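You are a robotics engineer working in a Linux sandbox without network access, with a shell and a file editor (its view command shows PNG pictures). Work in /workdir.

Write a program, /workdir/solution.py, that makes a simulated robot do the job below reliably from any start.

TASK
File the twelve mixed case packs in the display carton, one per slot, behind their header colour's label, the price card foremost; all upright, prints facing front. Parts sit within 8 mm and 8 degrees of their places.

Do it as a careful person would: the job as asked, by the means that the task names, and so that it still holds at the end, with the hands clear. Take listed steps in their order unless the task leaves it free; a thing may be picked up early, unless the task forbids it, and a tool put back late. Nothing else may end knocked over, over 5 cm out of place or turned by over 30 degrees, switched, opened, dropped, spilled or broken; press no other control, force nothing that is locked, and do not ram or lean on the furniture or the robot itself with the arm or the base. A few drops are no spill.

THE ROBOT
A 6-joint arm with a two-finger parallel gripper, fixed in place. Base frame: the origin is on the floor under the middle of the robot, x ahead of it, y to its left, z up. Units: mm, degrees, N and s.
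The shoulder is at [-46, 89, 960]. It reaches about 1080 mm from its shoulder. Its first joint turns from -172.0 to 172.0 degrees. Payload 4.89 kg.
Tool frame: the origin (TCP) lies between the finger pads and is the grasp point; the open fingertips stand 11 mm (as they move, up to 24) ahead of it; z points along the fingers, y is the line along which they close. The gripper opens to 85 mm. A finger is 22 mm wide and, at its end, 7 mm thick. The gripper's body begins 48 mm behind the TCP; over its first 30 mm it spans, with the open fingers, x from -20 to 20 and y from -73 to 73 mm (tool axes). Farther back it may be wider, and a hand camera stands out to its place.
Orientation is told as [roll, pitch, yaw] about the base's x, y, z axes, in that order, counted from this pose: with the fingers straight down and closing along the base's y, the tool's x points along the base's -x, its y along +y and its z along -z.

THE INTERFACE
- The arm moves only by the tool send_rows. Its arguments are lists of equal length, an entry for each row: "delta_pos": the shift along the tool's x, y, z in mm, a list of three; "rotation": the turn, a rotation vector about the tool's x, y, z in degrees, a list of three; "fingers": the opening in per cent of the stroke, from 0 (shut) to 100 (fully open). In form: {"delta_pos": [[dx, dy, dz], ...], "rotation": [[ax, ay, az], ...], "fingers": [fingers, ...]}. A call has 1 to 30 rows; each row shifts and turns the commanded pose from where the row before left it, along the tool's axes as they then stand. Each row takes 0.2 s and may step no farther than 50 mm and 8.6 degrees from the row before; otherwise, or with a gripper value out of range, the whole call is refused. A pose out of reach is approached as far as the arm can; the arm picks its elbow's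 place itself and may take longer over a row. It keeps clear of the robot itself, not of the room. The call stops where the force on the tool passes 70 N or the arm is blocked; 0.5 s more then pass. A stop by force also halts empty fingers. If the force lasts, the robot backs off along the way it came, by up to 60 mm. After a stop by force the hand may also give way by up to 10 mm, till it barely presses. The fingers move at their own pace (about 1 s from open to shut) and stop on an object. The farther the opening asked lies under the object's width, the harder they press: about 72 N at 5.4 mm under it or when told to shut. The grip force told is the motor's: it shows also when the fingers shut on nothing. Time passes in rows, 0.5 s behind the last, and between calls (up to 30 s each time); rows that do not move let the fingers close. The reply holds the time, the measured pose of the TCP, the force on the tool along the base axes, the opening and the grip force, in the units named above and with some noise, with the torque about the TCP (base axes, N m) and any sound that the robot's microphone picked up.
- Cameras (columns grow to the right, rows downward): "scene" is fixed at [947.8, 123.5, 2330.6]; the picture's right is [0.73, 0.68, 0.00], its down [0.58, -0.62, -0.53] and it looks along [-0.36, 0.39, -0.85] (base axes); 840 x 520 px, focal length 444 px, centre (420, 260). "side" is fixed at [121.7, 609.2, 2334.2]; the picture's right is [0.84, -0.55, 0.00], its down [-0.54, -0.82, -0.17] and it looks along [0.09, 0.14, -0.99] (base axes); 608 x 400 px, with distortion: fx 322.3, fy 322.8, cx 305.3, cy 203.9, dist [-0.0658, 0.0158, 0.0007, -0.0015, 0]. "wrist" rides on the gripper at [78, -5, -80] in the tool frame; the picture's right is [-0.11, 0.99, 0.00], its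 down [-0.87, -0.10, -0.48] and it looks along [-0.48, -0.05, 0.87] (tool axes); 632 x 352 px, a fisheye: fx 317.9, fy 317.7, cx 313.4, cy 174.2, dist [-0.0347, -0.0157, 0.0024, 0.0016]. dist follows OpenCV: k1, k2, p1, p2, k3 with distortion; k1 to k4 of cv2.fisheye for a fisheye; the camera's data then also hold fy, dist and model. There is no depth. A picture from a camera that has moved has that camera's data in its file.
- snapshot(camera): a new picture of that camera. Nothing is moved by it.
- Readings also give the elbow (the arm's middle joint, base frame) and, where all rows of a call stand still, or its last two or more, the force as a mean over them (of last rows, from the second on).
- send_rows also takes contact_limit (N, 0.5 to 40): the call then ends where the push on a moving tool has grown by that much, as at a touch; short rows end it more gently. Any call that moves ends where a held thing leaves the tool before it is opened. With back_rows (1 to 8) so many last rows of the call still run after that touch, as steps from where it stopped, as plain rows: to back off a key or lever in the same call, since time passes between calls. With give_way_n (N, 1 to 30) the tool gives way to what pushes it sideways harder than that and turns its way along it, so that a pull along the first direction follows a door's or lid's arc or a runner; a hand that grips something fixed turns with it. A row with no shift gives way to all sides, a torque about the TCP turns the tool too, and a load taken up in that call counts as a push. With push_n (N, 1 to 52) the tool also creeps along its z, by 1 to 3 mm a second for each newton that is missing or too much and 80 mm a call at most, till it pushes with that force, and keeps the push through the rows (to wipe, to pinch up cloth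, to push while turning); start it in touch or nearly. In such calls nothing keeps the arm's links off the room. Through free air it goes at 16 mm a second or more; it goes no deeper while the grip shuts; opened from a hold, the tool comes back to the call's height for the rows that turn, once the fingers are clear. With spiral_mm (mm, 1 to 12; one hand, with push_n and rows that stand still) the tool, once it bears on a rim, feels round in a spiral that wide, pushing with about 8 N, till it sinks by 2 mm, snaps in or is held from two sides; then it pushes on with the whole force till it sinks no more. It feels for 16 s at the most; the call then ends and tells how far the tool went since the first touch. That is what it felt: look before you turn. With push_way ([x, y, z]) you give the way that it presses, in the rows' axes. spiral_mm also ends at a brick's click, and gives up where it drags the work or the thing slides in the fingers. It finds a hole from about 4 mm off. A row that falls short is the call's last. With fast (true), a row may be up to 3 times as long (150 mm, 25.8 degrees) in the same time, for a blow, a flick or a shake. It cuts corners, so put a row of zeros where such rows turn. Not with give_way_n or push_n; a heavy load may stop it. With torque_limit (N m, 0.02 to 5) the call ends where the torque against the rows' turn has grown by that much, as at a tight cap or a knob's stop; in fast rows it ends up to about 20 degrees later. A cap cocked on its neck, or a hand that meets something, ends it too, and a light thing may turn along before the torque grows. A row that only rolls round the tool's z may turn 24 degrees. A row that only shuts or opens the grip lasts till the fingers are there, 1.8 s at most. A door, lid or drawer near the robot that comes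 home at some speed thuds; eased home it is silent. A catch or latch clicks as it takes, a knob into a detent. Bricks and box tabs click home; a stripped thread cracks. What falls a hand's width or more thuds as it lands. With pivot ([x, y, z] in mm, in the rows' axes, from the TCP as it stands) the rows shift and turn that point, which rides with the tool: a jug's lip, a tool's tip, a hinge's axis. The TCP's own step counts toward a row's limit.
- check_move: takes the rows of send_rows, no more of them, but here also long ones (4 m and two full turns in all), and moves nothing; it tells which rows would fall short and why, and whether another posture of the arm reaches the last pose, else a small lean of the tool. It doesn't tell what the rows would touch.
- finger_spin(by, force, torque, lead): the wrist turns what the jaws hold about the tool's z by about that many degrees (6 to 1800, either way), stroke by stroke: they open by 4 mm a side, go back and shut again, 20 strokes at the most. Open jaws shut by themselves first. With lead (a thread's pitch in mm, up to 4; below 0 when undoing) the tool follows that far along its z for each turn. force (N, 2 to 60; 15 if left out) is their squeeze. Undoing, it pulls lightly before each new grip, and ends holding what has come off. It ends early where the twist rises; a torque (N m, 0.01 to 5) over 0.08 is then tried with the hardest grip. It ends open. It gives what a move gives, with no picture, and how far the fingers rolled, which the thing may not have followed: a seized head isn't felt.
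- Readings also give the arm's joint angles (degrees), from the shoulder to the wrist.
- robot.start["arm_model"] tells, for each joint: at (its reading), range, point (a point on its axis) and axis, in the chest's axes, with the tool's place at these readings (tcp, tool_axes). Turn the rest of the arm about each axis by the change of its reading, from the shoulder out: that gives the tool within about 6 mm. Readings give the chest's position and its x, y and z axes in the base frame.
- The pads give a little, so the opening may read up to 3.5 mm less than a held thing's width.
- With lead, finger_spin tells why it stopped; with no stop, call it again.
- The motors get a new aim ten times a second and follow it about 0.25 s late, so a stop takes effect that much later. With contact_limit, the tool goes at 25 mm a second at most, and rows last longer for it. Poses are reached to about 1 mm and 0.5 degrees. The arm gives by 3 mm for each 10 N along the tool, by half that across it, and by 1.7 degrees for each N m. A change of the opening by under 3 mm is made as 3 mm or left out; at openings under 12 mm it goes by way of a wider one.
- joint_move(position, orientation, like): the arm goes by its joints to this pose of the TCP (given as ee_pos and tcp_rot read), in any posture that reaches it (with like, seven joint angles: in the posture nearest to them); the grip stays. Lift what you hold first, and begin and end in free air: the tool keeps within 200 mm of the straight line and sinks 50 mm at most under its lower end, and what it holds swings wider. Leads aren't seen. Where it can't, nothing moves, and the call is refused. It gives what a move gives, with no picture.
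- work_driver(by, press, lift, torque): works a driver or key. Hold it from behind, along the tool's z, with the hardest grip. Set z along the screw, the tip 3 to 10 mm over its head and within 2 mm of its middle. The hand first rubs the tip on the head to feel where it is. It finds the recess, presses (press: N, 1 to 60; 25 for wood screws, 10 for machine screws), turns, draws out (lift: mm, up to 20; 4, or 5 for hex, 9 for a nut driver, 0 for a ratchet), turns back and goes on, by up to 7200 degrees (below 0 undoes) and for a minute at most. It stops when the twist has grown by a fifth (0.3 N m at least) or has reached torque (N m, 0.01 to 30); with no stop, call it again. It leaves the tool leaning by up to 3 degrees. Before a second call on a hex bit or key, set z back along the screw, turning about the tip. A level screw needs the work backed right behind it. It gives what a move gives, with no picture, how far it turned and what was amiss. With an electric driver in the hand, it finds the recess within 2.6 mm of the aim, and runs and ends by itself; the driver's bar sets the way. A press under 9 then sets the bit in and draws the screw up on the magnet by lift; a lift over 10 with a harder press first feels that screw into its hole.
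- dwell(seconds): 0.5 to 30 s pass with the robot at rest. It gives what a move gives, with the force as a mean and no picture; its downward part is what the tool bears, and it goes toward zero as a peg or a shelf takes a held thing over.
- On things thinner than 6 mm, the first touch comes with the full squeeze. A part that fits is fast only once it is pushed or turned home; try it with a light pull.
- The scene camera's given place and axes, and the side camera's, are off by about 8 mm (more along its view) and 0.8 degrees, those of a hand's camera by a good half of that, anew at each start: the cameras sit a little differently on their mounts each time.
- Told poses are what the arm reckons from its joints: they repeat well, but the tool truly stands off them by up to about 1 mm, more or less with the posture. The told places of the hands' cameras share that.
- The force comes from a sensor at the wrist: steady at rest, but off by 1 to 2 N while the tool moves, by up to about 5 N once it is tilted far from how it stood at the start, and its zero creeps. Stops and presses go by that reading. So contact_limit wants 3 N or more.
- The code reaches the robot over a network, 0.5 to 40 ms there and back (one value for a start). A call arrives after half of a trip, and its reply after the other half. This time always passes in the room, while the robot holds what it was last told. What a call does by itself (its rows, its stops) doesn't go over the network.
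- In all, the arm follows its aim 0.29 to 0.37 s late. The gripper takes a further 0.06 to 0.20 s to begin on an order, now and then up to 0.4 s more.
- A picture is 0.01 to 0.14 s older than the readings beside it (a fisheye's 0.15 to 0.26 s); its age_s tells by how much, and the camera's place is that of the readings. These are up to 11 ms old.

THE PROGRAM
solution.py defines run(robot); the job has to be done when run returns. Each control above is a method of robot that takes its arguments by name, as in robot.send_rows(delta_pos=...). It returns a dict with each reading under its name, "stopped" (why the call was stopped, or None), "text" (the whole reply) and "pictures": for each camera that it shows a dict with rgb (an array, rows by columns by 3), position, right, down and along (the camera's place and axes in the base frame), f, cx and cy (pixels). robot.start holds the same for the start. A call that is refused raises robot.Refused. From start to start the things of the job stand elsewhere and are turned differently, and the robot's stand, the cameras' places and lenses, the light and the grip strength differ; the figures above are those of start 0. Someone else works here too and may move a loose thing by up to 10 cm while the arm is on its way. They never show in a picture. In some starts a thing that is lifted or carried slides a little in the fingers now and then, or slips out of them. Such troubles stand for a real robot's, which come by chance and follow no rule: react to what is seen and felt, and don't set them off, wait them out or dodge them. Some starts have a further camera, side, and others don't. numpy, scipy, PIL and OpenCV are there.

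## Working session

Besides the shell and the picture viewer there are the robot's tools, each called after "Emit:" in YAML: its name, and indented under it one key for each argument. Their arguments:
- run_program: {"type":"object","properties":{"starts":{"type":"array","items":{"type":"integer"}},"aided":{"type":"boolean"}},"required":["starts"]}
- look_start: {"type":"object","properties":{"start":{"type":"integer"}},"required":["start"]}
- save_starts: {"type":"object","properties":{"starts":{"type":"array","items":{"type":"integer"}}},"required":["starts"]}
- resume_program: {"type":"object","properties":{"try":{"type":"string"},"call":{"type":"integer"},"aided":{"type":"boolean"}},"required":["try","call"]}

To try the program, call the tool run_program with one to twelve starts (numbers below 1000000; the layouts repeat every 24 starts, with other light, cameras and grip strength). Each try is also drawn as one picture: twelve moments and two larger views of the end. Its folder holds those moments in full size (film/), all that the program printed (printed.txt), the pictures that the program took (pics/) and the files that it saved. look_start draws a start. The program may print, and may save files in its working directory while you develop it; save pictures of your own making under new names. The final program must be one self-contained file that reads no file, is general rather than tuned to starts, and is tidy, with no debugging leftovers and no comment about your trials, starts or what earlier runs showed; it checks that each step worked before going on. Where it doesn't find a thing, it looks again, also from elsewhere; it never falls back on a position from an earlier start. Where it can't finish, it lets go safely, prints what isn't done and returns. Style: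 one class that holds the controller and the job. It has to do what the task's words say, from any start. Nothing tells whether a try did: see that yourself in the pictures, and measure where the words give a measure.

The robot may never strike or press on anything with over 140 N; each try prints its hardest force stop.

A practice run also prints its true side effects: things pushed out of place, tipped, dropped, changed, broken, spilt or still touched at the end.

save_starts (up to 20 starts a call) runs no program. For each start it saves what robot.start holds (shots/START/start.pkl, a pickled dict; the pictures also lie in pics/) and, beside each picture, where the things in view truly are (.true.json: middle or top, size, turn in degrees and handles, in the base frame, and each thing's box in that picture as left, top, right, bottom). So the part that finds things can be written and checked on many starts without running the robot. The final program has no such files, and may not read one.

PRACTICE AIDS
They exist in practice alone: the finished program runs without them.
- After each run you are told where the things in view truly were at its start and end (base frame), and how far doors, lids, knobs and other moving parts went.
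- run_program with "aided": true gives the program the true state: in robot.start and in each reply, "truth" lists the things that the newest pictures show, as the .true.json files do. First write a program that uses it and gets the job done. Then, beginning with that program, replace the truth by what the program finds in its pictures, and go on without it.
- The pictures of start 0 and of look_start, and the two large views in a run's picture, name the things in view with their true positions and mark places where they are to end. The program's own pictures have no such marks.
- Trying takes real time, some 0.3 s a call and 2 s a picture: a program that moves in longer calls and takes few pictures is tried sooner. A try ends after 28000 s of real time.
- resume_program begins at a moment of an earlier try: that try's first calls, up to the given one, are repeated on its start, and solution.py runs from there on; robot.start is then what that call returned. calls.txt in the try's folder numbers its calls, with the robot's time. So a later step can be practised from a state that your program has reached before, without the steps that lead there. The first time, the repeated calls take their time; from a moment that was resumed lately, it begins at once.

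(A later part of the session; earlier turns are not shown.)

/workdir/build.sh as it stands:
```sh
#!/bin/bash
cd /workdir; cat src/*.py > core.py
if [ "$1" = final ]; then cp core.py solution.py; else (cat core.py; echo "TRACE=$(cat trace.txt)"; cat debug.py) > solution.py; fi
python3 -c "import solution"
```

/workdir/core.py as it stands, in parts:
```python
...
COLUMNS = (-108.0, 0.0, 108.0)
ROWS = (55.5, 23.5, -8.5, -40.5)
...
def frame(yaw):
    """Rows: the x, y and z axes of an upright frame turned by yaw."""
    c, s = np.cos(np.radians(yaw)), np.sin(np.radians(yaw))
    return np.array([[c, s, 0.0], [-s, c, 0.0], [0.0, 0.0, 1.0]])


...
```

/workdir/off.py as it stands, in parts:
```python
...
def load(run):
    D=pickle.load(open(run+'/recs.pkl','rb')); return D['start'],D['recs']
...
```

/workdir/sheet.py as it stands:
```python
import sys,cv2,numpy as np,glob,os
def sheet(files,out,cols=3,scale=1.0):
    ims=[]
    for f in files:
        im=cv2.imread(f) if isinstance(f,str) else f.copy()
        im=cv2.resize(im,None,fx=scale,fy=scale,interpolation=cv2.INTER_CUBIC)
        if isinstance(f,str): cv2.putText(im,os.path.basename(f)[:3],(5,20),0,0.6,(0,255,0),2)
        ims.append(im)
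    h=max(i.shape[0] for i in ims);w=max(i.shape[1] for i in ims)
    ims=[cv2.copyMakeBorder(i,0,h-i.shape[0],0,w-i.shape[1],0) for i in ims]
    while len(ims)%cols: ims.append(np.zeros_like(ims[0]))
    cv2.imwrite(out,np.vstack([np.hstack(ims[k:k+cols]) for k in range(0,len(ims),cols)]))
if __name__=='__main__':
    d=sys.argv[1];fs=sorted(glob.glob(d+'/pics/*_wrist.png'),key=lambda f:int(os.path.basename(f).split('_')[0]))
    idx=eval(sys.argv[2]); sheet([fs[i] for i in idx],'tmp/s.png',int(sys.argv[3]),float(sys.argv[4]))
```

```bash
cd /workdir && cat src/c_cam.py src/d_carton.py src/e_survey.py; ./build.sh
```

```text
    # ---------------------------------------------------------------- pictures

    @staticmethod
    def develop(picture):
        """A picture with its colour cast taken out, and its camera's data."""
        rgb = picture["rgb"].astype(np.float32) + 1.0
        sample = rgb[::3, ::3].reshape(-1, 3)
        sample = sample[(sample.min(1) > 70) & (sample.max(1) < 245)]
        gain = np.ones(3, np.float32)
        for limit in (1.4, 1.2):
            grey = sample[(sample * gain).max(1) < limit * (sample * gain).min(1)]
            if len(grey) > 200:
                gain = np.median(grey.mean(1, keepdims=True) / grey, axis=0)
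        rgb = cv2.GaussianBlur(rgb * gain, (0, 0), 0.5)
        axes = Rotation.from_matrix(np.array([picture[k] for k in ("right", "down", "along")]).T)
        return SimpleNamespace(
            rgb=rgb, position=np.array(picture["position"], float), axes=axes.as_matrix(),
            focal=np.array([picture["f"], picture.get("fy", picture["f"])]),
            centre=np.array([picture["cx"], picture["cy"]]),
            fisheye=picture.get("model") == "fisheye", dist=picture.get("dist", np.zeros(5)))

    def look(self):
        """A picture from the hand camera, once the arm has come to rest."""
        for _ in range(4):
            self.reading = self.robot.dwell(seconds=0.5)
            before, self.pose = self.pose, pose_of(self.reading, self.pose[3])
            if np.abs(self.pose - before).max() < 0.25:
                break
        view = self.develop(self.robot.snapshot(camera="wrist")["pictures"]["wrist"])
        view.hand = self.hand_boxes()
        return view

    def camera(self, view):
        """The camera's place and axes, corrected for its mount."""
        turn = cv2.Rodrigues(np.radians(self.mount_error[3:]))[0]
        return view.position + view.axes @ self.mount_error[:3], view.axes @ turn

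    def project(self, view, points):
        position, axes = self.camera(view)
        ray = (points - position) @ axes
        off_axis = np.hypot(ray[..., 0], ray[..., 1]) + 1e-9
        angle = np.minimum(np.arctan2(off_axis, ray[..., 2]), 1.3)
        k = view.dist
        if view.fisheye:
            radius = angle * np.polyval([k[3], k[2], k[1], k[0], 1.0], angle ** 2)
        else:
            radius = np.tan(angle) * np.polyval([k[4], k[1], k[0], 1.0], np.tan(angle) ** 2)
        return ray[..., :2] * (radius / off_axis)[..., None] * view.focal + view.centre

    @staticmethod
    def sample(image, pixels, method=cv2.INTER_LINEAR):
        grid = pixels.reshape(len(pixels), -1, 2).astype(np.float32)
        return cv2.remap(image, grid, None, method).reshape(pixels.shape[:-1] + image.shape[2:])

    @staticmethod
    def in_picture(view, pixels):
        size = np.array(view.rgb.shape[1::-1])
        inside = (pixels > 4).all(-1) & (pixels < size - 5).all(-1)
        if view.fisheye:
            inside &= np.linalg.norm((pixels - view.centre) / view.focal, axis=-1) < 1.0
        return inside

    @staticmethod
    def hsv(rgb):
        flat = cv2.cvtColor(np.maximum(rgb, 0.0).reshape(-1, 1, 3), cv2.COLOR_RGB2HSV)
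        return np.moveaxis(flat.reshape(rgb.shape), -1, 0)

    def is_cardboard(self, rgb):
        """Brown, or so bright that the picture's clipping has bleached it."""
        hue, saturation, value = self.hsv(rgb)
        brown = (np.abs(hue - 37.0) < 16.0) & (saturation > 0.12) & (value > 25)
        bleached = (value > 232) & ((np.abs(hue - 50.0) < 25.0) | (saturation < 0.12))
        return (brown | bleached) & (saturation < 0.72)

    def has_colour(self, rgb, colour):
        hue, saturation, value = self.hsv(rgb)
        low, high = HUES[colour]
        vivid = (saturation > (0.6 if colour == "yellow" else 0.5)) & (value > 50)
        return (hue > low) & (hue < high) & vivid

    # ---------------------------------------------------------------- cartons

    @staticmethod
    def new_carton(name, edges, place, pack_slots, card_row):
        """A carton at place [x, y, z, yaw]; its packs' slots are listed in working order."""
        carton = SimpleNamespace(name=name, edges=edges, place=np.array(place, float))
        layout = [(x, y, turn, PACK) for x, y, turn in pack_slots] + [(0.0, card_row, 0.0, CARD)]
        carton.slots = [SimpleNamespace(carton=carton, x=x, y=y, turn=turn, size=size, kind=None,
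                                        full=False, checked=False, parked=False)
                        for x, y, turn, size in layout]
        *carton.packs, carton.card = carton.slots
        carton.card.kind = "card"
        return carton

    def on_carton(self, carton, points):
        return carton.place[:3] + self.scale * np.asarray(points, float) @ frame(carton.place[3])

    @staticmethod
    def slot_yaw(slot):
        return slot.carton.place[3] + slot.turn

    def in_slot(self, slot, points=(0.0, 0.0, 0.0)):
        """Places points of a thing (along, across, up from the middle of its foot) in a slot."""
        foot = self.on_carton(slot.carton, [slot.x, slot.y, FLOOR])
        return foot + self.scale * np.asarray(points, float) @ frame(self.slot_yaw(slot))

    def slots(self):
        return [slot for carton in [self.display, *self.deliveries] for slot in carton.slots]

    def visible(self, view, points, ignore=None):
        """Which points are in the picture and hidden neither by goods nor by the fingers."""
        boxes = [(self.in_slot(slot, UP * slot.size[2] / 2), frame(self.slot_yaw(slot)),
                  self.scale * slot.size / 2 + [0.0, 0.015 * slot.size[2], 0.0])
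                 for slot in self.slots() if slot.full and slot is not ignore]
        boxes += view.hand
        eye = self.camera(view)[0]
        seen = self.in_picture(view, self.project(view, points))
        for middle, axes, half in boxes:
            start, way = (points - middle) @ axes.T, (eye - points) @ axes.T + 1e-9
            near, far = (-half - start) / way, (half - start) / way
            enter, leave = np.minimum(near, far).max(1), np.maximum(near, far).min(1)
            seen &= np.maximum(enter, 0.0) >= np.minimum(leave, 1.0)
        return seen

    def visible_edges(self, view, carton):
        points, inward, _ = carton.edges
        places = self.on_carton(carton, points)
        outside = ((places - self.camera(view)[0]) @ frame(carton.place[3]).T * inward).sum(1)
        return self.visible(view, places) & ((points[:, 2] > 0.0) | (outside > 30.0))

    def hand_boxes(self):
        """The fingers and what they hold, each as (middle, axes, half size)."""
        axes, gap = tool_axes(self.pose).T, self.reading["grip_width"] / 2
        tip = FINGERTIP - 12.5 * (2 * gap / STROKE) ** 2
        boxes = [(self.pose[:3] + np.array([0.0, side * (gap + half[1]), tip - back]) @ axes, axes,
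                  np.array(half)) for side in (-1, 1)
                 for back, half in ((19.0, [12.0, 6.0, 20.0]), (65.0, [20.0, 20.0, 33.0]))]
        if self.held is not None:
            half = self.scale * self.held.size / 2
            own = self.held.axes @ axes
            boxes.append((self.pose[:3] + self.held.foot @ axes + half[2] * own[2], own, half))
        return boxes

    def match_edges(self, view, carton, width):
        """Finds the carton's edges within width pixels of where its place puts them."""
        seen = self.visible_edges(view, carton)
        if seen.sum() < 20:
            return None
        points, inward, thin = (part[seen] for part in carton.edges)
        pixels, ahead, inside = (self.project(view, self.on_carton(carton, points + shift))
                                 for shift in (0.0, np.cross(UP, inward), inward))
        along = (ahead - pixels) / np.linalg.norm(ahead - pixels, axis=1, keepdims=True)
        normal = along[:, ::-1] * [-1.0, 1.0]
        normal *= np.sign((normal * (inside - pixels)).sum(1, keepdims=True))
        offsets = np.arange(-width - 1.0, width + 1.01, 0.25)
        line = pixels[:, None] + offsets[:, None] * normal[:, None]
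        profile = sum(self.sample(view.rgb, line + k * along[:, None], cv2.INTER_CUBIC)
                      for k in (-1.0, 0.0, 1.0)) / 3.0
        light = profile @ [0.35, 0.6, 0.05]
        slope = light[:, 4:] - light[:, :-4]
        before, peak, after = slope[:, :-2], slope[:, 1:-1], slope[:, 2:]
        merit = peak * (peak > before) * (peak >= after) * self.is_cardboard(profile[:, 6:])
        merit *= np.exp(-0.5 * (offsets[3:-3] / width) ** 2)
        best = np.arange(len(points)), merit.argmax(1)
        bend = np.minimum((before - 2 * peak + after)[best], -1e-6)
        shift = offsets[3:-3][best[1]] + 0.125 * (before - after)[best] / bend
        found = merit[best] > 6.0
        return SimpleNamespace(view=view, carton=carton, points=points[found], normal=normal[found],
                               pixels=(pixels + shift[:, None] * normal)[found],
                               thin=thin[found], found=found, crosswise=inward[:, 0] != 0)

    def misfit(self, match):
        """In pixels, less the bloom by which blur widens a bright strip."""
        pixels = self.project(match.view, self.on_carton(match.carton, match.points))
        return ((pixels - match.pixels) * match.normal).sum(1) - self.bloom[match.thin]

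    def fit_carton(self, view, carton, free=(0, 1, 3)):
        """Pulls the carton's place onto the picture. Returns the share of edges that agree."""
        free = list(free)
        for width in (4.0, 2.5, 1.5):
            match = self.match_edges(view, carton, width)
            if match is None:
                return 0.0
            start = carton.place[free]

            def residuals(change):
                carton.place[free] = start + change
                return np.r_[self.misfit(match), 0.05 * change]

            residuals(least_squares(residuals, np.zeros(len(free)), loss="cauchy",
                                    f_scale=width / 4.0, max_nfev=15).x)
        agree = np.zeros(len(match.found))
        agree[match.found] = np.abs(self.misfit(match)) < 0.7
        shares = [agree[kind].sum() / (kind.sum() + 4.0)
                  for kind in (match.crosswise, ~match.crosswise)]
        return float(np.sqrt(shares[0] * shares[1]))

    def search_carton(self, view, carton, radius, turn, heights=(0.0,)):
        """Tries all places around the present one and keeps the one that fits best."""
        cell, origin = 2.5, carton.place.copy()
        points, inward, _ = carton.edges
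        seen = self.visible_edges(view, carton)
        chosen = np.flatnonzero(seen if seen.sum() > 60 and len(heights) == 1 else seen | True)
        chosen = chosen[::1 + len(chosen) // 200]
        points, inward = points[chosen], inward[chosen]
        across = np.abs(inward).argmax(1)
        weights = 1.0 / (np.bincount(across, minlength=2)[across] + 20.0)
        levels = np.where(points[:, 2] > POCKET_TOP, (RIB_TOP + WALL_TOP) / 2, points[:, 2])
        cells = np.round(points[:, :2] / cell).astype(int)
        border, half = np.abs(cells).max(0) + 1, int(radius / cell)
        xs, ys = (cell * np.arange(-half - b, half + b + 1) for b in border)
        bright = np.sqrt(view.rgb[..., 0]) * self.is_cardboard(view.rgb)
        guesses = []
        for height in heights:
            for yaw in np.arange(-turn, turn + 1.0, 2.5):
                carton.place = origin + [0.0, 0.0, height, yaw]
                slopes = {}
                for level in set(levels):
                    plane = lattice(xs, ys, level).reshape(len(xs), len(ys), 3)
                    top = self.sample(bright, self.project(view, self.on_carton(carton, plane)))
                    slopes[level] = np.tanh(np.gradient(cv2.GaussianBlur(top, (0, 0), 0.7)))
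                score = np.zeros((2 * half + 1,) * 2, np.float32)
                for (i, j), level, axis, weight in zip(cells + border, levels, across,
                                                       weights * inward.sum(1)):
                    score += float(weight) * slopes[level][axis, i:i + len(score), j:j + len(score)]
                for _ in range(3):
                    i, j = np.unravel_index(score.argmax(), score.shape)
                    middle = self.on_carton(carton, [cell * (i - half), cell * (j - half), 0.0])
                    guesses.append((score[i, j], np.r_[middle, carton.place[3]]))
                    score[max(i - 2, 0):i + 3, max(j - 2, 0):j + 3] = -np.inf
        guesses.sort(key=lambda guess: -guess[0])
        fits = []
        for carton.place in [origin.copy()] + [place for _, place in guesses[:10]]:
            quality = self.fit_carton(view, carton, (0, 1, 3) if len(heights) == 1 else range(4))
            fits.append((quality + 0.1 * same_place(carton.place, origin), quality, carton.place))
        _, quality, place = max(fits, key=lambda fit: fit[0])
        carton.place = place if quality >= GOOD_FIT else origin
        return quality

    def locate(self, view, carton):
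        """Updates the carton's place from a picture. True if it is seen where it was expected."""
        before = carton.place.copy()
        found = self.search_carton(view, carton, 160.0, 40.0) >= GOOD_FIT
        return found and same_place(carton.place, before)

    # ---------------------------------------------------------------- survey

    def likely_bearing(self):
        """The direction, within reach, in which the fixed cameras see all header colours."""
        bearings = np.arange(-180.0, 180.0)
        rays = np.array([frame(bearing)[0] for bearing in bearings])
        ring = rays[:, None] * np.arange(450.0, 980.0, 4.0)[:, None] + UP * self.arm.root[2]
        votes = np.zeros(len(bearings))
        for name, picture in self.robot.start["pictures"].items():
            if name != "wrist":
                view = self.develop(picture)
                blur = 40.0 * view.focal[0] / np.linalg.norm(view.position - self.arm.root)
                mix = np.min([cv2.GaussianBlur(np.float32(self.has_colour(view.rgb, colour)),
                                               (0, 0), blur) for colour in HUES], axis=0)
                votes += self.sample(mix, self.project(view, ring)).sum(1)
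        window = np.exp(-0.5 * (wrap(bearings[:, None] - bearings) / 40.0) ** 2)
        return bearings[(np.sqrt(votes) @ window).argmax()]

    def find_display(self):
        """Looks down from high above, in the likeliest direction first."""
        height = max(self.pose[2], self.arm.root[2] + 200.0)
        self.move(self.shifted(UP * (height - self.pose[2])), settle=0)
        first = self.likely_bearing()
        for swing, radius in ((0, 580), (-25, 580), (25, 580), (0, 680), (-55, 520), (55, 520)):
            bearing = np.clip(first + swing, -150.0, 150.0)
            outward = frame(bearing)[0]
            start = np.degrees(np.arctan2(self.pose[1], self.pose[0]))
            arc = [np.r_[radius * frame(b)[0] + UP * height, b, 0.0, 24.0 - self.squint]
                   for b in np.linspace(start, bearing, 2 + int(abs(bearing - start) / 30.0))[1:]]
            self.move(*arc)
            place = np.r_[(radius + 160.0) * outward + UP * (height - 410.0), bearing - 90.0]
            self.display = self.new_carton("display carton", display_edges(), place,
                                           [(x, y, 0.0) for y in ROWS for x in COLUMNS], CARD_ROW)
            heights = np.arange(-75.0, 76.0, 25.0)
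            if self.search_carton(self.look(), self.display, 280.0, 45.0, heights) >= GOOD_FIT:
                return
        raise RuntimeError("the display carton was not found")

    def view_of(self, carton, eye, target, turn=0.0):
        """Looks at a carton; eye and target are in its frame, turn counts from straight on."""
        eye, target = self.on_carton(carton, [eye, target])
        if not self.move(self.viewpoint(eye, target, carton.place[3] + 90.0 + turn), settle=1):
            raise RuntimeError("the arm was stopped on its way to a viewpoint")
        return self.look()

    def calibrate(self):
        """Finds the camera's mounting error, the counter's height and the scale of the goods."""
        display, views, matches = self.display, [], []
        for eye, turn in (([0, -40, 340], 0), ([-130, -30, 350], -90), ([-170, -190, 320], -40),
                          ([130, -30, 350], 90), ([170, -190, 320], 40), ([0, -290, 310], 0)):
            view = self.view_of(display, eye, [0.0, 10.0, WALL_TOP], turn)
            if self.search_carton(view, display, 60.0, 5.0, (-20.0, 0.0, 20.0)) >= GOOD_FIT:
                views.append(view)
                matches.append(self.match_edges(view, display, 1.5))
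        if len(views) < 5:
            return None
        for width in (2.0, 1.5, 1.5):
            start = np.r_[self.mount_error, display.place, 100.0 * self.scale, self.bloom]

            def residuals(change):
                values = start + change
                self.mount_error, display.place = values[:6], values[6:10]
                self.scale, self.bloom = values[10] / 100.0, values[11:]
                prior = self.mount_error / [5.0, 5.0, 10.0, 0.5, 0.5, 0.5]
                return np.concatenate([prior] + [self.misfit(match) for match in matches])

            residuals(least_squares(residuals, 0.0 * start, loss="soft_l1", f_scale=0.3).x)
            worst = max(np.median(np.abs(self.misfit(match))) for match in matches)
            if worst > 0.8:
                return None
            matches = [self.match_edges(view, display, width) for view in views]
        return views

    def colour_shares(self, views, points, ignore=None):
        """For each header colour, the share of the visible points that show it."""
        rgb = np.concatenate([self.sample(view.rgb, self.project(view, points))
                              [self.visible(view, points, ignore)] for view in views])
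        return {c: self.has_colour(rgb, c).mean() if len(rgb) else 0.0 for c in HUES}

    def read_labels(self, views):
        """Gives each column the colour of the label on the display's front."""
        for x in COLUMNS:
            label = lattice(x + np.arange(-40.0, 41.0, 4.0), -80.0, np.arange(12.0, 46.0, 3.0))
            shares = self.colour_shares(views[-1:], self.on_carton(self.display, label))
            for slot in self.display.packs:
                if slot.x == x:
                    slot.kind = max(shares, key=shares.get)
        return {slot.kind for slot in self.display.packs} == set(HUES)

    def find_carton(self, carton):
        """Looks for a carton from above, till two pictures agree on its place."""
        for x, y, z in 2 * ((-95, -70, 370), (95, -70, 370), (-130, -150, 400), (130, -150, 400)):
            if self.locate(self.view_of(carton, [x, y, z], [x, 0.0, WALL_TOP]), carton):
                return
        raise RuntimeError(f"the {carton.name} was not found")

    def survey(self):
        for _ in range(3):
            self.mount_error, self.scale = np.zeros(6), 1.0
            self.find_display()
            views = self.calibrate()
            if views and self.read_labels(views):
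                break
        else:
            raise RuntimeError("the display carton could not be measured")
        for side in (-1.0, 1.0):
            place = np.r_[self.on_carton(self.display, [310.0 * side, 0, 0]), self.display.place[3]]
            slots = [(side * x, DELIVERY_ROW, 90.0) for x in DELIVERY_SLOTS]
            carton = self.new_carton("delivery carton", delivery_edges(), place, slots, POCKET_ROW)
            for slot in carton.slots:
                slot.full = True
            self.deliveries.append(carton)
            self.find_carton(carton)
            carton.card.full = self.inspect(carton.card) is not None
```

Emit:
run_program:
  starts: [2,115,19,20]
  aided: true

```text
start 2: the program ran to its end; ended at 1060 s after 548 calls; force stops 0; side effects: none; picture: runs/022_start2/film.png
truly, at the start (base frame, mm): yellow-topped case pack middle [234.0, 757.0, 866.0], turned 55.0 degrees; teal-topped case pack middle [260.0, 739.0, 866.0], turned 55.0 degrees; pink-topped case pack middle [339.0, 683.0, 866.0], turned 55.0 degrees; pink-topped case pack middle [700.0, 318.0, 866.0], turned -138.0 degrees; yellow-topped case pack middle [786.0, 223.0, 866.0], turned -138.0 degrees; teal-topped case pack middle [313.0, 702.0, 866.0], turned 55.0 degrees; pink-topped case pack middle [721.0, 294.0, 866.0], turned -138.0 degrees; yellow-topped case pack middle [365.0, 665.0, 866.0], turned 55.0 degrees; teal-topped case pack middle [678.0, 341.0, 866.0], turned -138.0 degrees; yellow-topped case pack middle [765.0, 247.0, 866.0], turned -138.0 degrees; teal-topped case pack middle [286.0, 720.0, 866.0], turned 55.0 degrees; pink-topped case pack middle [743.0, 270.0, 866.0], turned -138.0 degrees; price card middle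 [672.0, 231.0, 797.0], turned -48.0 degrees; delivery carton middle [718.0, 273.0, 777.0], turned -48.0 degrees
truly, at the end (base frame, mm): yellow-topped case pack middle [464.0, 582.0, 866.0], turned -48.0 degrees; teal-topped case pack middle [558.0, 391.0, 866.0], turned -48.0 degrees; pink-topped case pack middle [490.0, 465.0, 866.0], turned -49.0 degrees; pink-topped case pack middle [559.0, 529.0, 866.0], turned -48.0 degrees; yellow-topped case pack middle [424.0, 545.0, 866.0], turned -48.0 degrees; teal-topped case pack middle [606.0, 431.0, 866.0], turned -48.0 degrees; pink-topped case pack middle [535.0, 506.0, 866.0], turned -48.0 degrees; yellow-topped case pack middle [491.0, 605.0, 866.0], turned -48.0 degrees; teal-topped case pack middle [623.0, 449.0, 866.0], turned -48.0 degrees; yellow-topped case pack middle [445.0, 567.0, 866.0], turned -48.0 degrees; teal-topped case pack middle [582.0, 411.0, 866.0], turned -48.0 degrees; pink-topped case pack middle [511.0, 488.0, 866.0], turned -48.0 degrees; price card middle [470.0, 451.0, 797.0], turned -48.0 degrees; display carton middle [517.0, 492.0, 777.0], turned -48.0 degrees; delivery carton middle [292.0, 695.0, 777.0], turned -35.0 degrees
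Everything is filed.
VERDICT OK 13 worst 4.3 [] ['park#158', 'h10#184']

start 115: the program ran to its end; ended at 1224 s after 613 calls; force stops 0; side effects: none; picture: runs/022_start115/film.png
truly, at the start (base frame, mm): yellow-topped case pack middle [860.0, 202.0, 862.0], turned -143.0 degrees; teal-topped case pack middle [884.0, 171.0, 862.0], turned -143.0 degrees; pink-topped case pack middle [422.0, 672.0, 862.0], turned 38.0 degrees; pink-topped case pack middle [442.0, 646.0, 862.0], turned 38.0 degrees; yellow-topped case pack middle [919.0, 124.0, 862.0], turned 37.0 degrees; teal-topped case pack middle [482.0, 595.0, 862.0], turned 38.0 degrees; pink-topped case pack middle [462.0, 621.0, 862.0], turned -142.0 degrees; yellow-topped case pack middle [845.0, 224.0, 862.0], turned -143.0 degrees; teal-topped case pack middle [385.0, 719.0, 862.0], turned 38.0 degrees; yellow-topped case pack middle [822.0, 254.0, 862.0], turned 37.0 degrees; teal-topped case pack middle [900.0, 150.0, 862.0], turned -143.0 degrees; pink-topped case pack middle [401.0, 698.0, 862.0], turned -142.0 degrees; price card middle [807.0, 138.0, 792.0], turned -53.0 degrees; delivery carton middle [420.0, 646.0, 772.0], turned -52.0 degrees
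truly, at the end (base frame, mm): yellow-topped case pack middle [526.0, 471.0, 862.0], turned -46.0 degrees; teal-topped case pack middle [712.0, 359.0, 862.0], turned -46.0 degrees; pink-topped case pack middle [598.0, 395.0, 862.0], turned -46.0 degrees; pink-topped case pack middle [616.0, 413.0, 862.0], turned -46.0 degrees; yellow-topped case pack middle [504.0, 448.0, 862.0], turned -46.0 degrees; teal-topped case pack middle [693.0, 339.0, 862.0], turned -46.0 degrees; pink-topped case pack middle [643.0, 437.0, 862.0], turned -46.0 degrees; yellow-topped case pack middle [543.0, 487.0, 862.0], turned -46.0 degrees; teal-topped case pack middle [671.0, 319.0, 862.0], turned -46.0 degrees; yellow-topped case pack middle [573.0, 513.0, 862.0], turned -46.0 degrees; teal-topped case pack middle [645.0, 293.0, 862.0], turned -46.0 degrees; pink-topped case pack middle [574.0, 370.0, 862.0], turned -46.0 degrees; price card middle [555.0, 353.0, 792.0], turned -46.0 degrees; display carton middle [602.0, 398.0, 772.0], turned -46.0 degrees; delivery carton middle [420.0, 646.0, 772.0], turned -52.0 degrees
Everything is filed.
VERDICT OK 13 worst 7.0 [] ['h56#118', 'h53#132', 'park#157', 'h50#213', 'h47#225', 'h55#556']

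start 19: the program ran to its end; ended at 1199 s after 617 calls; force stops 0; side effects: none; picture: runs/022_start19/film.png
truly, at the start (base frame, mm): yellow-topped case pack middle [860.0, 202.0, 862.0], turned -143.0 degrees; teal-topped case pack middle [884.0, 171.0, 862.0], turned -143.0 degrees; pink-topped case pack middle [422.0, 672.0, 862.0], turned 38.0 degrees; pink-topped case pack middle [442.0, 646.0, 862.0], turned 38.0 degrees; yellow-topped case pack middle [919.0, 124.0, 862.0], turned 37.0 degrees; teal-topped case pack middle [482.0, 595.0, 862.0], turned 38.0 degrees; pink-topped case pack middle [462.0, 621.0, 862.0], turned -142.0 degrees; yellow-topped case pack middle [845.0, 224.0, 862.0], turned -143.0 degrees; teal-topped case pack middle [385.0, 719.0, 862.0], turned 38.0 degrees; yellow-topped case pack middle [825.0, 250.0, 862.0], turned 37.0 degrees; teal-topped case pack middle [900.0, 150.0, 862.0], turned -143.0 degrees; pink-topped case pack middle [401.0, 698.0, 862.0], turned -142.0 degrees; price card middle [807.0, 138.0, 792.0], turned -53.0 degrees; display carton middle [602.0, 398.0, 772.0], turned -47.0 degrees; delivery carton middle [858.0, 176.0, 772.0], turned -53.0 degrees
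truly, at the end (base frame, mm): yellow-topped case pack middle [526.0, 468.0, 862.0], turned -47.0 degrees; teal-topped case pack middle [714.0, 361.0, 862.0], turned -47.0 degrees; pink-topped case pack middle [599.0, 394.0, 862.0], turned -47.0 degrees; pink-topped case pack middle [622.0, 415.0, 862.0], turned -47.0 degrees; yellow-topped case pack middle [503.0, 446.0, 862.0], turned -47.0 degrees; teal-topped case pack middle [694.0, 338.0, 862.0], turned -47.0 degrees; pink-topped case pack middle [639.0, 431.0, 862.0], turned -47.0 degrees; yellow-topped case pack middle [551.0, 491.0, 862.0], turned -47.0 degrees; teal-topped case pack middle [668.0, 314.0, 862.0], turned -47.0 degrees; yellow-topped case pack middle [574.0, 513.0, 862.0], turned -47.0 degrees; teal-topped case pack middle [650.0, 296.0, 862.0], turned -47.0 degrees; pink-topped case pack middle [579.0, 372.0, 862.0], turned -47.0 degrees; price card middle [557.0, 355.0, 792.0], turned -47.0 degrees; display carton middle [604.0, 398.0, 772.0], turned -47.0 degrees; delivery carton middle [420.0, 646.0, 772.0], turned -52.0 degrees
Everything is filed.
VERDICT OK 13 worst 6.0 [] ['park#137', 'h34#163', 'h35#375']

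start 20: the program ran to its end; ended at 1074 s after 559 calls; force stops 0; side effects: none; picture: runs/022_start20/film.png
truly, at the start (base frame, mm): yellow-topped case pack middle [311.0, 816.0, 882.0], turned 49.0 degrees; teal-topped case pack middle [339.0, 792.0, 882.0], turned 49.0 degrees; pink-topped case pack middle [366.0, 768.0, 882.0], turned 49.0 degrees; pink-topped case pack middle [394.0, 744.0, 882.0], turned 49.0 degrees; yellow-topped case pack middle [422.0, 720.0, 882.0], turned 49.0 degrees; teal-topped case pack middle [449.0, 697.0, 882.0], turned 49.0 degrees; pink-topped case pack middle [809.0, 330.0, 882.0], turned -132.0 degrees; yellow-topped case pack middle [782.0, 355.0, 882.0], turned -132.0 degrees; teal-topped case pack middle [755.0, 379.0, 882.0], turned -132.0 degrees; yellow-topped case pack middle [868.0, 277.0, 882.0], turned -132.0 degrees; teal-topped case pack middle [837.0, 305.0, 882.0], turned -132.0 degrees; pink-topped case pack middle [895.0, 252.0, 882.0], turned -132.0 degrees; price card middle [765.0, 249.0, 804.0], turned -42.0 degrees
truly, at the end (base frame, mm): yellow-topped case pack middle [491.0, 588.0, 882.0], turned -42.0 degrees; teal-topped case pack middle [638.0, 402.0, 882.0], turned -42.0 degrees; pink-topped case pack middle [571.0, 506.0, 882.0], turned -42.0 degrees; pink-topped case pack middle [594.0, 532.0, 882.0], turned -42.0 degrees; yellow-topped case pack middle [509.0, 610.0, 882.0], turned -42.0 degrees; teal-topped case pack middle [664.0, 432.0, 882.0], turned -42.0 degrees; pink-topped case pack middle [623.0, 560.0, 882.0], turned -42.0 degrees; yellow-topped case pack middle [535.0, 637.0, 882.0], turned -42.0 degrees; teal-topped case pack middle [705.0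, 478.0, 882.0], turned -42.0 degrees; yellow-topped case pack middle [463.0, 558.0, 882.0], turned -42.0 degrees; teal-topped case pack middle [685.0, 455.0, 882.0], turned -42.0 degrees; pink-topped case pack middle [553.0, 482.0, 882.0], turned -42.0 degrees; price card middle [533.0, 460.0, 804.0], turned -42.0 degrees; display carton middle [580.0, 514.0, 781.0], turned -42.0 degrees
Everything is filed.
VERDICT OK 13 worst 6.4 [] ['h22#510']
```

```bash
cd /workdir && ls runs | tail -8 && cat off.py && cat > final_err.py <<'EOF'
import pickle,sys,glob,numpy as np
from core import *
np.set_printoptions(precision=1,suppress=True,linewidth=200)
for d in sorted(glob.glob(sys.argv[1])):
    try: R=pickle.load(open(d+'/recs.pkl','rb'))['recs']
    except Exception as e: print(d,e); continue
    T=R[-1]['truth']; st=R[-1]['state']
    D=[t for t in T if 'display' in t['name']]
    if not D: print(d,'no display'); continue
    D=D[0]; sc=D['size'][0]/328.0 if D['size'][0]>D['size'][1] else D['size'][1]/328.
    print(d,'size',D['size'],'scale est',round(st['scale'],3),'disp est',st['display'].place,'true',D['centre'],D['yaw'])
    out=[]
    for t in T:
        if 'topped case' in t['name']:
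            p=frame(st['display'].place[3])@(np.array(t['centre'])-D['centre'])
            x=min(COLUMNS,key=lambda x:abs(x*st['scale']-p[0])); y=min(ROWS,key=lambda y:abs(y*st['scale']-p[1]))
            out.append((y,x,round(p[0]-x*st['scale'],1),round(p[1]-y*st['scale'],1),t['tilt']))
    for y in ROWS: print('   row',y,[tuple(float(v) for v in o[2:]) for o in sorted(out) if o[0]==y])
EOF
python3 final_err.py 'runs/02[12]_*'
```

```text
021_start35
021_start44
021_start53
021_start66
022_start115
022_start19
022_start2
022_start20
import pickle,copy,numpy as np,cv2,glob,sys
from types import SimpleNamespace
from core import *
from sheet import sheet
np.set_printoptions(precision=2, suppress=True, linewidth=200)
def load(run):
    D=pickle.load(open(run+'/recs.pkl','rb')); return D['start'],D['recs']
def at(start,rec):
    f=Filer(SimpleNamespace(start=start)); f.__dict__.update(copy.deepcopy(rec['state']))
    cam=list(rec['pictures'])[0]
    v=f.develop(rec['pictures'][cam]); v.hand=f.hand_boxes()
    return f,v
def bgr(v): return np.clip(v.rgb[...,::-1],0,255).astype(np.uint8).copy()
def overlay(f,v,k=2):
    im=cv2.resize(bgr(v),None,fx=k,fy=k,interpolation=cv2.INTER_CUBIC)
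    for c in [f.display,*f.deliveries]:
        P=f.on_carton(c,c.edges[0]);P=P[f.visible_edges(v,c)];m=f.match_edges(v,c,1.5)
        if m is None: continue
        ok=np.zeros(len(P),bool);ok[m.found]=abs(f.misfit(m))<.7
        for p,o in zip(f.project(v,P),ok): cv2.circle(im,tuple(((p+.5)*k).astype(int)),1,(0,255,0) if o else (0,0,255),-1)
    return im[::-1,::-1].copy()
runs/021_start115 size [318.0, 154.0, 55.0] scale est 0.964 disp est [601.  398.1 743.4 -46.4] true [602.0, 398.0, 772.0] -47.0
   row 55.5 [(-1.2, -0.2, 0.0), (-0.7, 3.8, 2.0), (1.4, -0.7, 0.0)]
   row 23.5 [(-1.9, 3.8, 1.0), (0.2, -2.1, 1.0), (0.7, 1.8, 1.0)]
   row -8.5 [(-1.8, -1.4, 1.0), (-0.6, 3.2, 2.0), (-0.7, 2.2, 1.0)]
   row -40.5 [(0.4, -3.1, 2.0), (1.6, 3.0, 2.0), (1.4, 3.4, 2.0)]
runs/021_start20 size [354.0, 172.0, 61.0] scale est 1.076 disp est [580.5 516.4 749.8 -42.2] true [581.0, 515.0, 781.0] -42.0
   row 55.5 [(-2.1, -2.2, 2.0), (-0.0, -3.1, 2.0), (1.3, -3.2, 1.0)]
   row 23.5 [(-1.4, 1.7, 0.0), (1.4, 3.0, 1.0), (-0.2, 0.2, 0.0)]
   row -8.5 [(-0.5, -2.1, 2.0), (-0.6, -2.2, 1.0), (0.3, 2.7, 2.0)]
   row -40.5 [(-0.7, -1.7, 1.0), (-1.9, 4.0, 2.0), (-0.1, 0.3, 0.0)]
runs/021_start28 size [330.0, 160.0, 57.0] scale est 1.005 disp est [698.  445.8 744.8 -51.4] true [697.0, 446.0, 774.0] -51.0
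   row 55.5 [(-0.8, 4.5, 2.0), (-1.5, -4.7, 3.0), (0.9, -3.6, 2.0)]
   row 23.5 [(1.0, -4.4, 3.0), (-0.2, 3.4, 2.0), (0.3, -4.2, 3.0)]
   row -8.5 [(0.1, 4.1, 2.0), (-0.8, 2.8, 1.0), (0.4, -4.1, 2.0)]
   row -40.5 [(-0.6, -1.5, 1.0), (-0.1, 3.7, 1.0), (0.1, -1.1, 1.0)]
runs/021_start31 size [357.0, 173.0, 62.0] scale est 1.097 disp est [585.4 467.4 756.7 -46.6] true [585.0, 467.0, 789.0] -46.0
   row 55.5 [(2.3, -3.2, 1.0), (0.3, 3.5, 1.0), (-1.2, -3.9, 2.0)]
   row 23.5 [(0.2, 3.5, 2.0), (-0.0, 0.4, 0.0), (0.2, 5.1, 2.0)]
   row -8.5 [(1.2, 4.7, 2.0), (0.2, 0.8, 0.0), (-0.0, -0.9, 1.0)]
   row -40.5 [(0.2, -2.0, 2.0), (-0.9, -1.6, 1.0), (0.2, 1.0, 0.0)]
runs/021_start35 size [337.0, 163.0, 58.0] scale est 1.03 disp est [608.5 547.9 759.1 -40.9] true [609.0, 547.0, 788.0] -41.0
   row 55.5 [(0.9, -3.1, 2.0), (0.4, -2.6, 1.0), (-0.6, 1.5, 1.0)]
   row 23.5 [(0.3, 1.5, 0.0), (1.4, 4.8, 3.0), (-0.8, 2.6, 2.0)]
   row -8.5 [(0.8, 1.8, 0.0), (-0.6, 0.3, 0.0), (-0.4, 1.5, 1.0)]
   row -40.5 [(-1.5, 2.3, 0.0), (-1.7, -2.1, 2.0), (-0.6, 2.5, 1.0)]
runs/021_start44 size [354.0, 172.0, 61.0] scale est 1.083 disp est [580.  513.2 749.2 -42.1] true [580.0, 514.0, 781.0] -42.0
   row 55.5 [(-1.6, 5.3, 3.0), (-1.7, 4.4, 2.0), (-1.1, 5.6, 3.0)]
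   row 23.5 [(1.6, 3.7, 2.0), (-0.3, -2.8, 2.0), (-0.8, 2.8, 1.0)]
   row -8.5 [(1.0, -1.3, 1.0), (1.2, 4.9, 2.0), (1.5, -0.9, 0.0)]
   row -40.5 [(-1.4, -1.2, 1.0), (-0.8, -1.4, 1.0), (2.1, 3.2, 1.0)]
runs/021_start53 size [354.0, 172.0, 61.0] scale est 1.08 disp est [456.2 562.1 743.3 -42.1] true [456.0, 563.0, 775.0] -42.0
   row 55.5 [(-1.3, 0.5, 0.0), (0.2, 0.9, 0.0), (-0.3, 2.1, 1.0)]
   row 23.5 [(0.3, -2.5, 2.0), (-0.7, 2.3, 1.0), (-0.0, -0.8, 0.0)]
   row -8.5 [(-1.1, 3.8, 2.0), (-1.2, -1.4, 1.0), (0.4, 0.5, 0.0)]
   row -40.5 [(0.4, -2.1, 1.0), (-2.1, 2.8, 1.0), (-0.8, -2.4, 1.0)]
runs/021_start66 size [306.0, 148.0, 53.0] scale est 0.932 disp est [504.4 526.3 744.9 -33.4] true [504.0, 527.0, 772.0] -33.0
   row 55.5 [(-1.1, -2.7, 1.0), (1.1, 2.9, 2.0), (0.8, 3.2, 2.0)]
   row 23.5 [(-0.4, 2.5, 1.0), (0.7, 2.5, 2.0), (0.1, -2.2, 1.0)]
   row -8.5 [(0.3, 0.4, 0.0), (0.8, -2.3, 2.0), (1.1, 4.3, 2.0)]
   row -40.5 [(0.1, -2.2, 1.0), (0.3, -2.7, 2.0), (0.3, -1.0, 1.0)]
runs/022_start115 size [318.0, 154.0, 55.0] scale est 0.961 disp est [600.5 397.8 743.1 -46.2] true [602.0, 398.0, 772.0] -46.0
   row 55.5 [(0.8, 5.3, 3.0), (0.2, 3.2, 2.0), (0.5, -1.0, 0.0)]
   row 23.5 [(-1.2, -3.5, 2.0), (-1.1, -2.1, 1.0), (1.8, 2.2, 2.0)]
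   row -8.5 [(-1.5, 3.9, 2.0), (-0.6, 3.2, 2.0), (1.0, 3.3, 2.0)]
   row -40.5 [(-0.1, 2.8, 1.0), (0.8, -0.7, 0.0), (1.7, -2.7, 1.0)]
runs/022_start19 size [318.0, 154.0, 55.0] scale est 0.97 disp est [604.1 398.2 744.1 -46.7] true [604.0, 398.0, 772.0] -47.0
   row 55.5 [(0.5, 3.2, 2.0), (-0.0, -5.7, 3.0), (-2.4, 0.8, 0.0)]
   row 23.5 [(0.8, 2.4, 1.0), (-0.0, 2.0, 1.0), (0.6, 1.5, 1.0)]
   row -8.5 [(0.3, -0.5, 0.0), (-0.5, 1.9, 1.0), (0.2, -2.8, 2.0)]
   row -40.5 [(0.6, -1.3, 1.0), (1.8, 3.3, 1.0), (1.0, 2.8, 1.0)]
runs/022_start2 size [311.0, 151.0, 54.0] scale est 0.949 disp est [517.4 491.8 749.2 -48.5] true [517.0, 492.0, 777.0] -48.0
   row 55.5 [(0.6, 2.7, 1.0), (0.1, 3.3, 2.0), (-0.0, -1.8, 1.0)]
   row 23.5 [(-0.0, -2.4, 2.0), (1.4, 0.5, 0.0), (2.2, 3.9, 2.0)]
   row -8.5 [(-1.4, 3.8, 2.0), (-1.0, 0.9, 0.0), (1.2, 3.1, 1.0)]
   row -40.5 [(1.2, 3.9, 2.0), (2.3, 0.3, 0.0), (0.3, 2.2, 1.0)]
runs/022_start20 size [354.0, 172.0, 61.0] scale est 1.088 disp est [581.2 516.  748.8 -41.7] true [580.0, 514.0, 781.0] -42.0
   row 55.5 [(2.0, 1.5, 0.0), (1.5, 2.6, 1.0), (-0.2, -4.0, 2.0)]
   row 23.5 [(0.6, -1.2, 1.0), (-1.5, -2.8, 2.0), (0.2, 0.3, 0.0)]
   row -8.5 [(1.8, 5.3, 2.0), (-1.4, -2.7, 2.0), (-0.2, 3.9, 2.0)]
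   row -40.5 [(0.8, -1.0, 2.0), (1.1, 2.2, 0.0), (0.4, -1.0, 1.0)]
```

View /workdir/runs/022_start115/film.png

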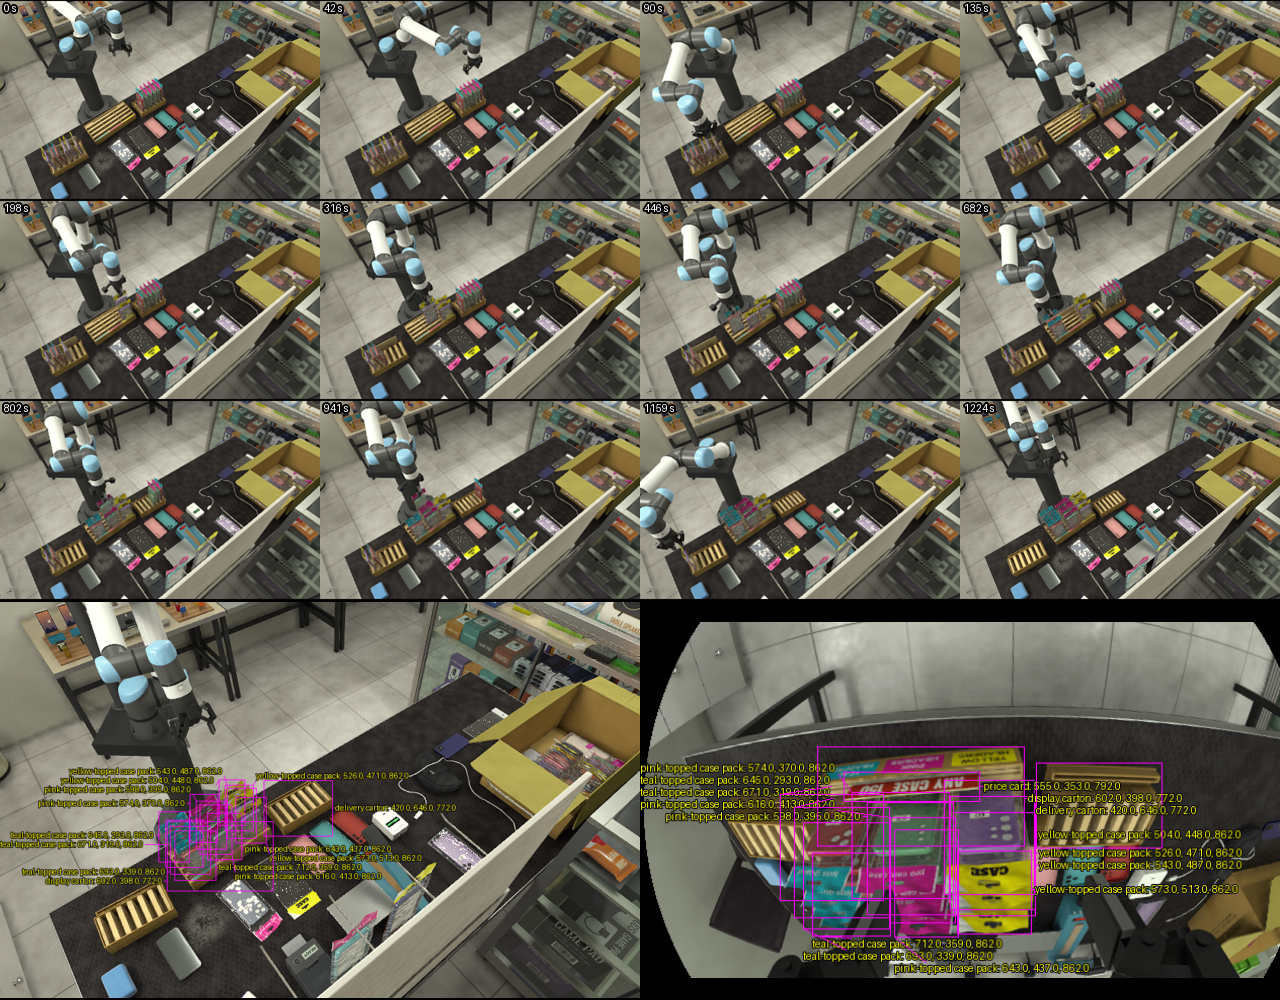

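```bash
cd /workdir && ls runs/022_start2 runs/022_start2/film | head -40; cat runs/022_start2/printed.txt; ./build.sh final; awk 'length>100' solution.py; python3 -m pyflakes solution.py 2>&1 | head; tail -8 solution.py; python3 - <<'EOF'
import re
s=open('/workdir/solution.py').read()
for n in sorted(set(re.findall(r'\b[A-Z_]{2,}\b',s))|set(re.findall(r'def (\w+)',s))):
    c=len(re.findall(r'\b'+n+r'\b',s))
    if c<2: print('unused',n)
print('truth' in s, 'open(' in s, len(s.split('\n')))
EOF
grep -n "feel(" solution.py
```

```text
runs/022_start2:
calls.txt
film
film.png
log.txt
pics
printed.txt
recs.pkl
solution.py

runs/022_start2/film:
00_0s.png
01_35s.png
02_75s.png
03_112s.png
04_168s.png
05_241s.png
06_381s.png
07_536s.png
08_697s.png
09_817s.png
10_960s.png
11_1060s.png
Everything is filed.
VERDICT OK 13 worst 4.3 [] ['park#158', 'h10#184']
python3.13: No module named pyflakes
        except (RuntimeError, self.robot.Refused) as error:
            print(f"Stopped early: {error}.")
        self.withdraw()
        self.report()


def run(robot):
    Filer(robot).run()
unused INTER_CUBIC
unused INTER_LINEAR
unused TCP
unused __init__
False False 909
177:    def feel(self, *poses, step=2.0):
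683:        self.feel(astride, step=1.5)
773:                self.feel(at(-4.0) + offset)
881:            self.feel(self.shifted(-UP * (self.foot_height() + FLOOR) * self.scale))
```

```bash
cd /workdir && cmp core.py solution.py && echo "solution.py is the clean build" && md5sum solution.py
```

```text
solution.py is the clean build
8aa46d8d79543396dd751f61a7c7dd15  solution.py
```

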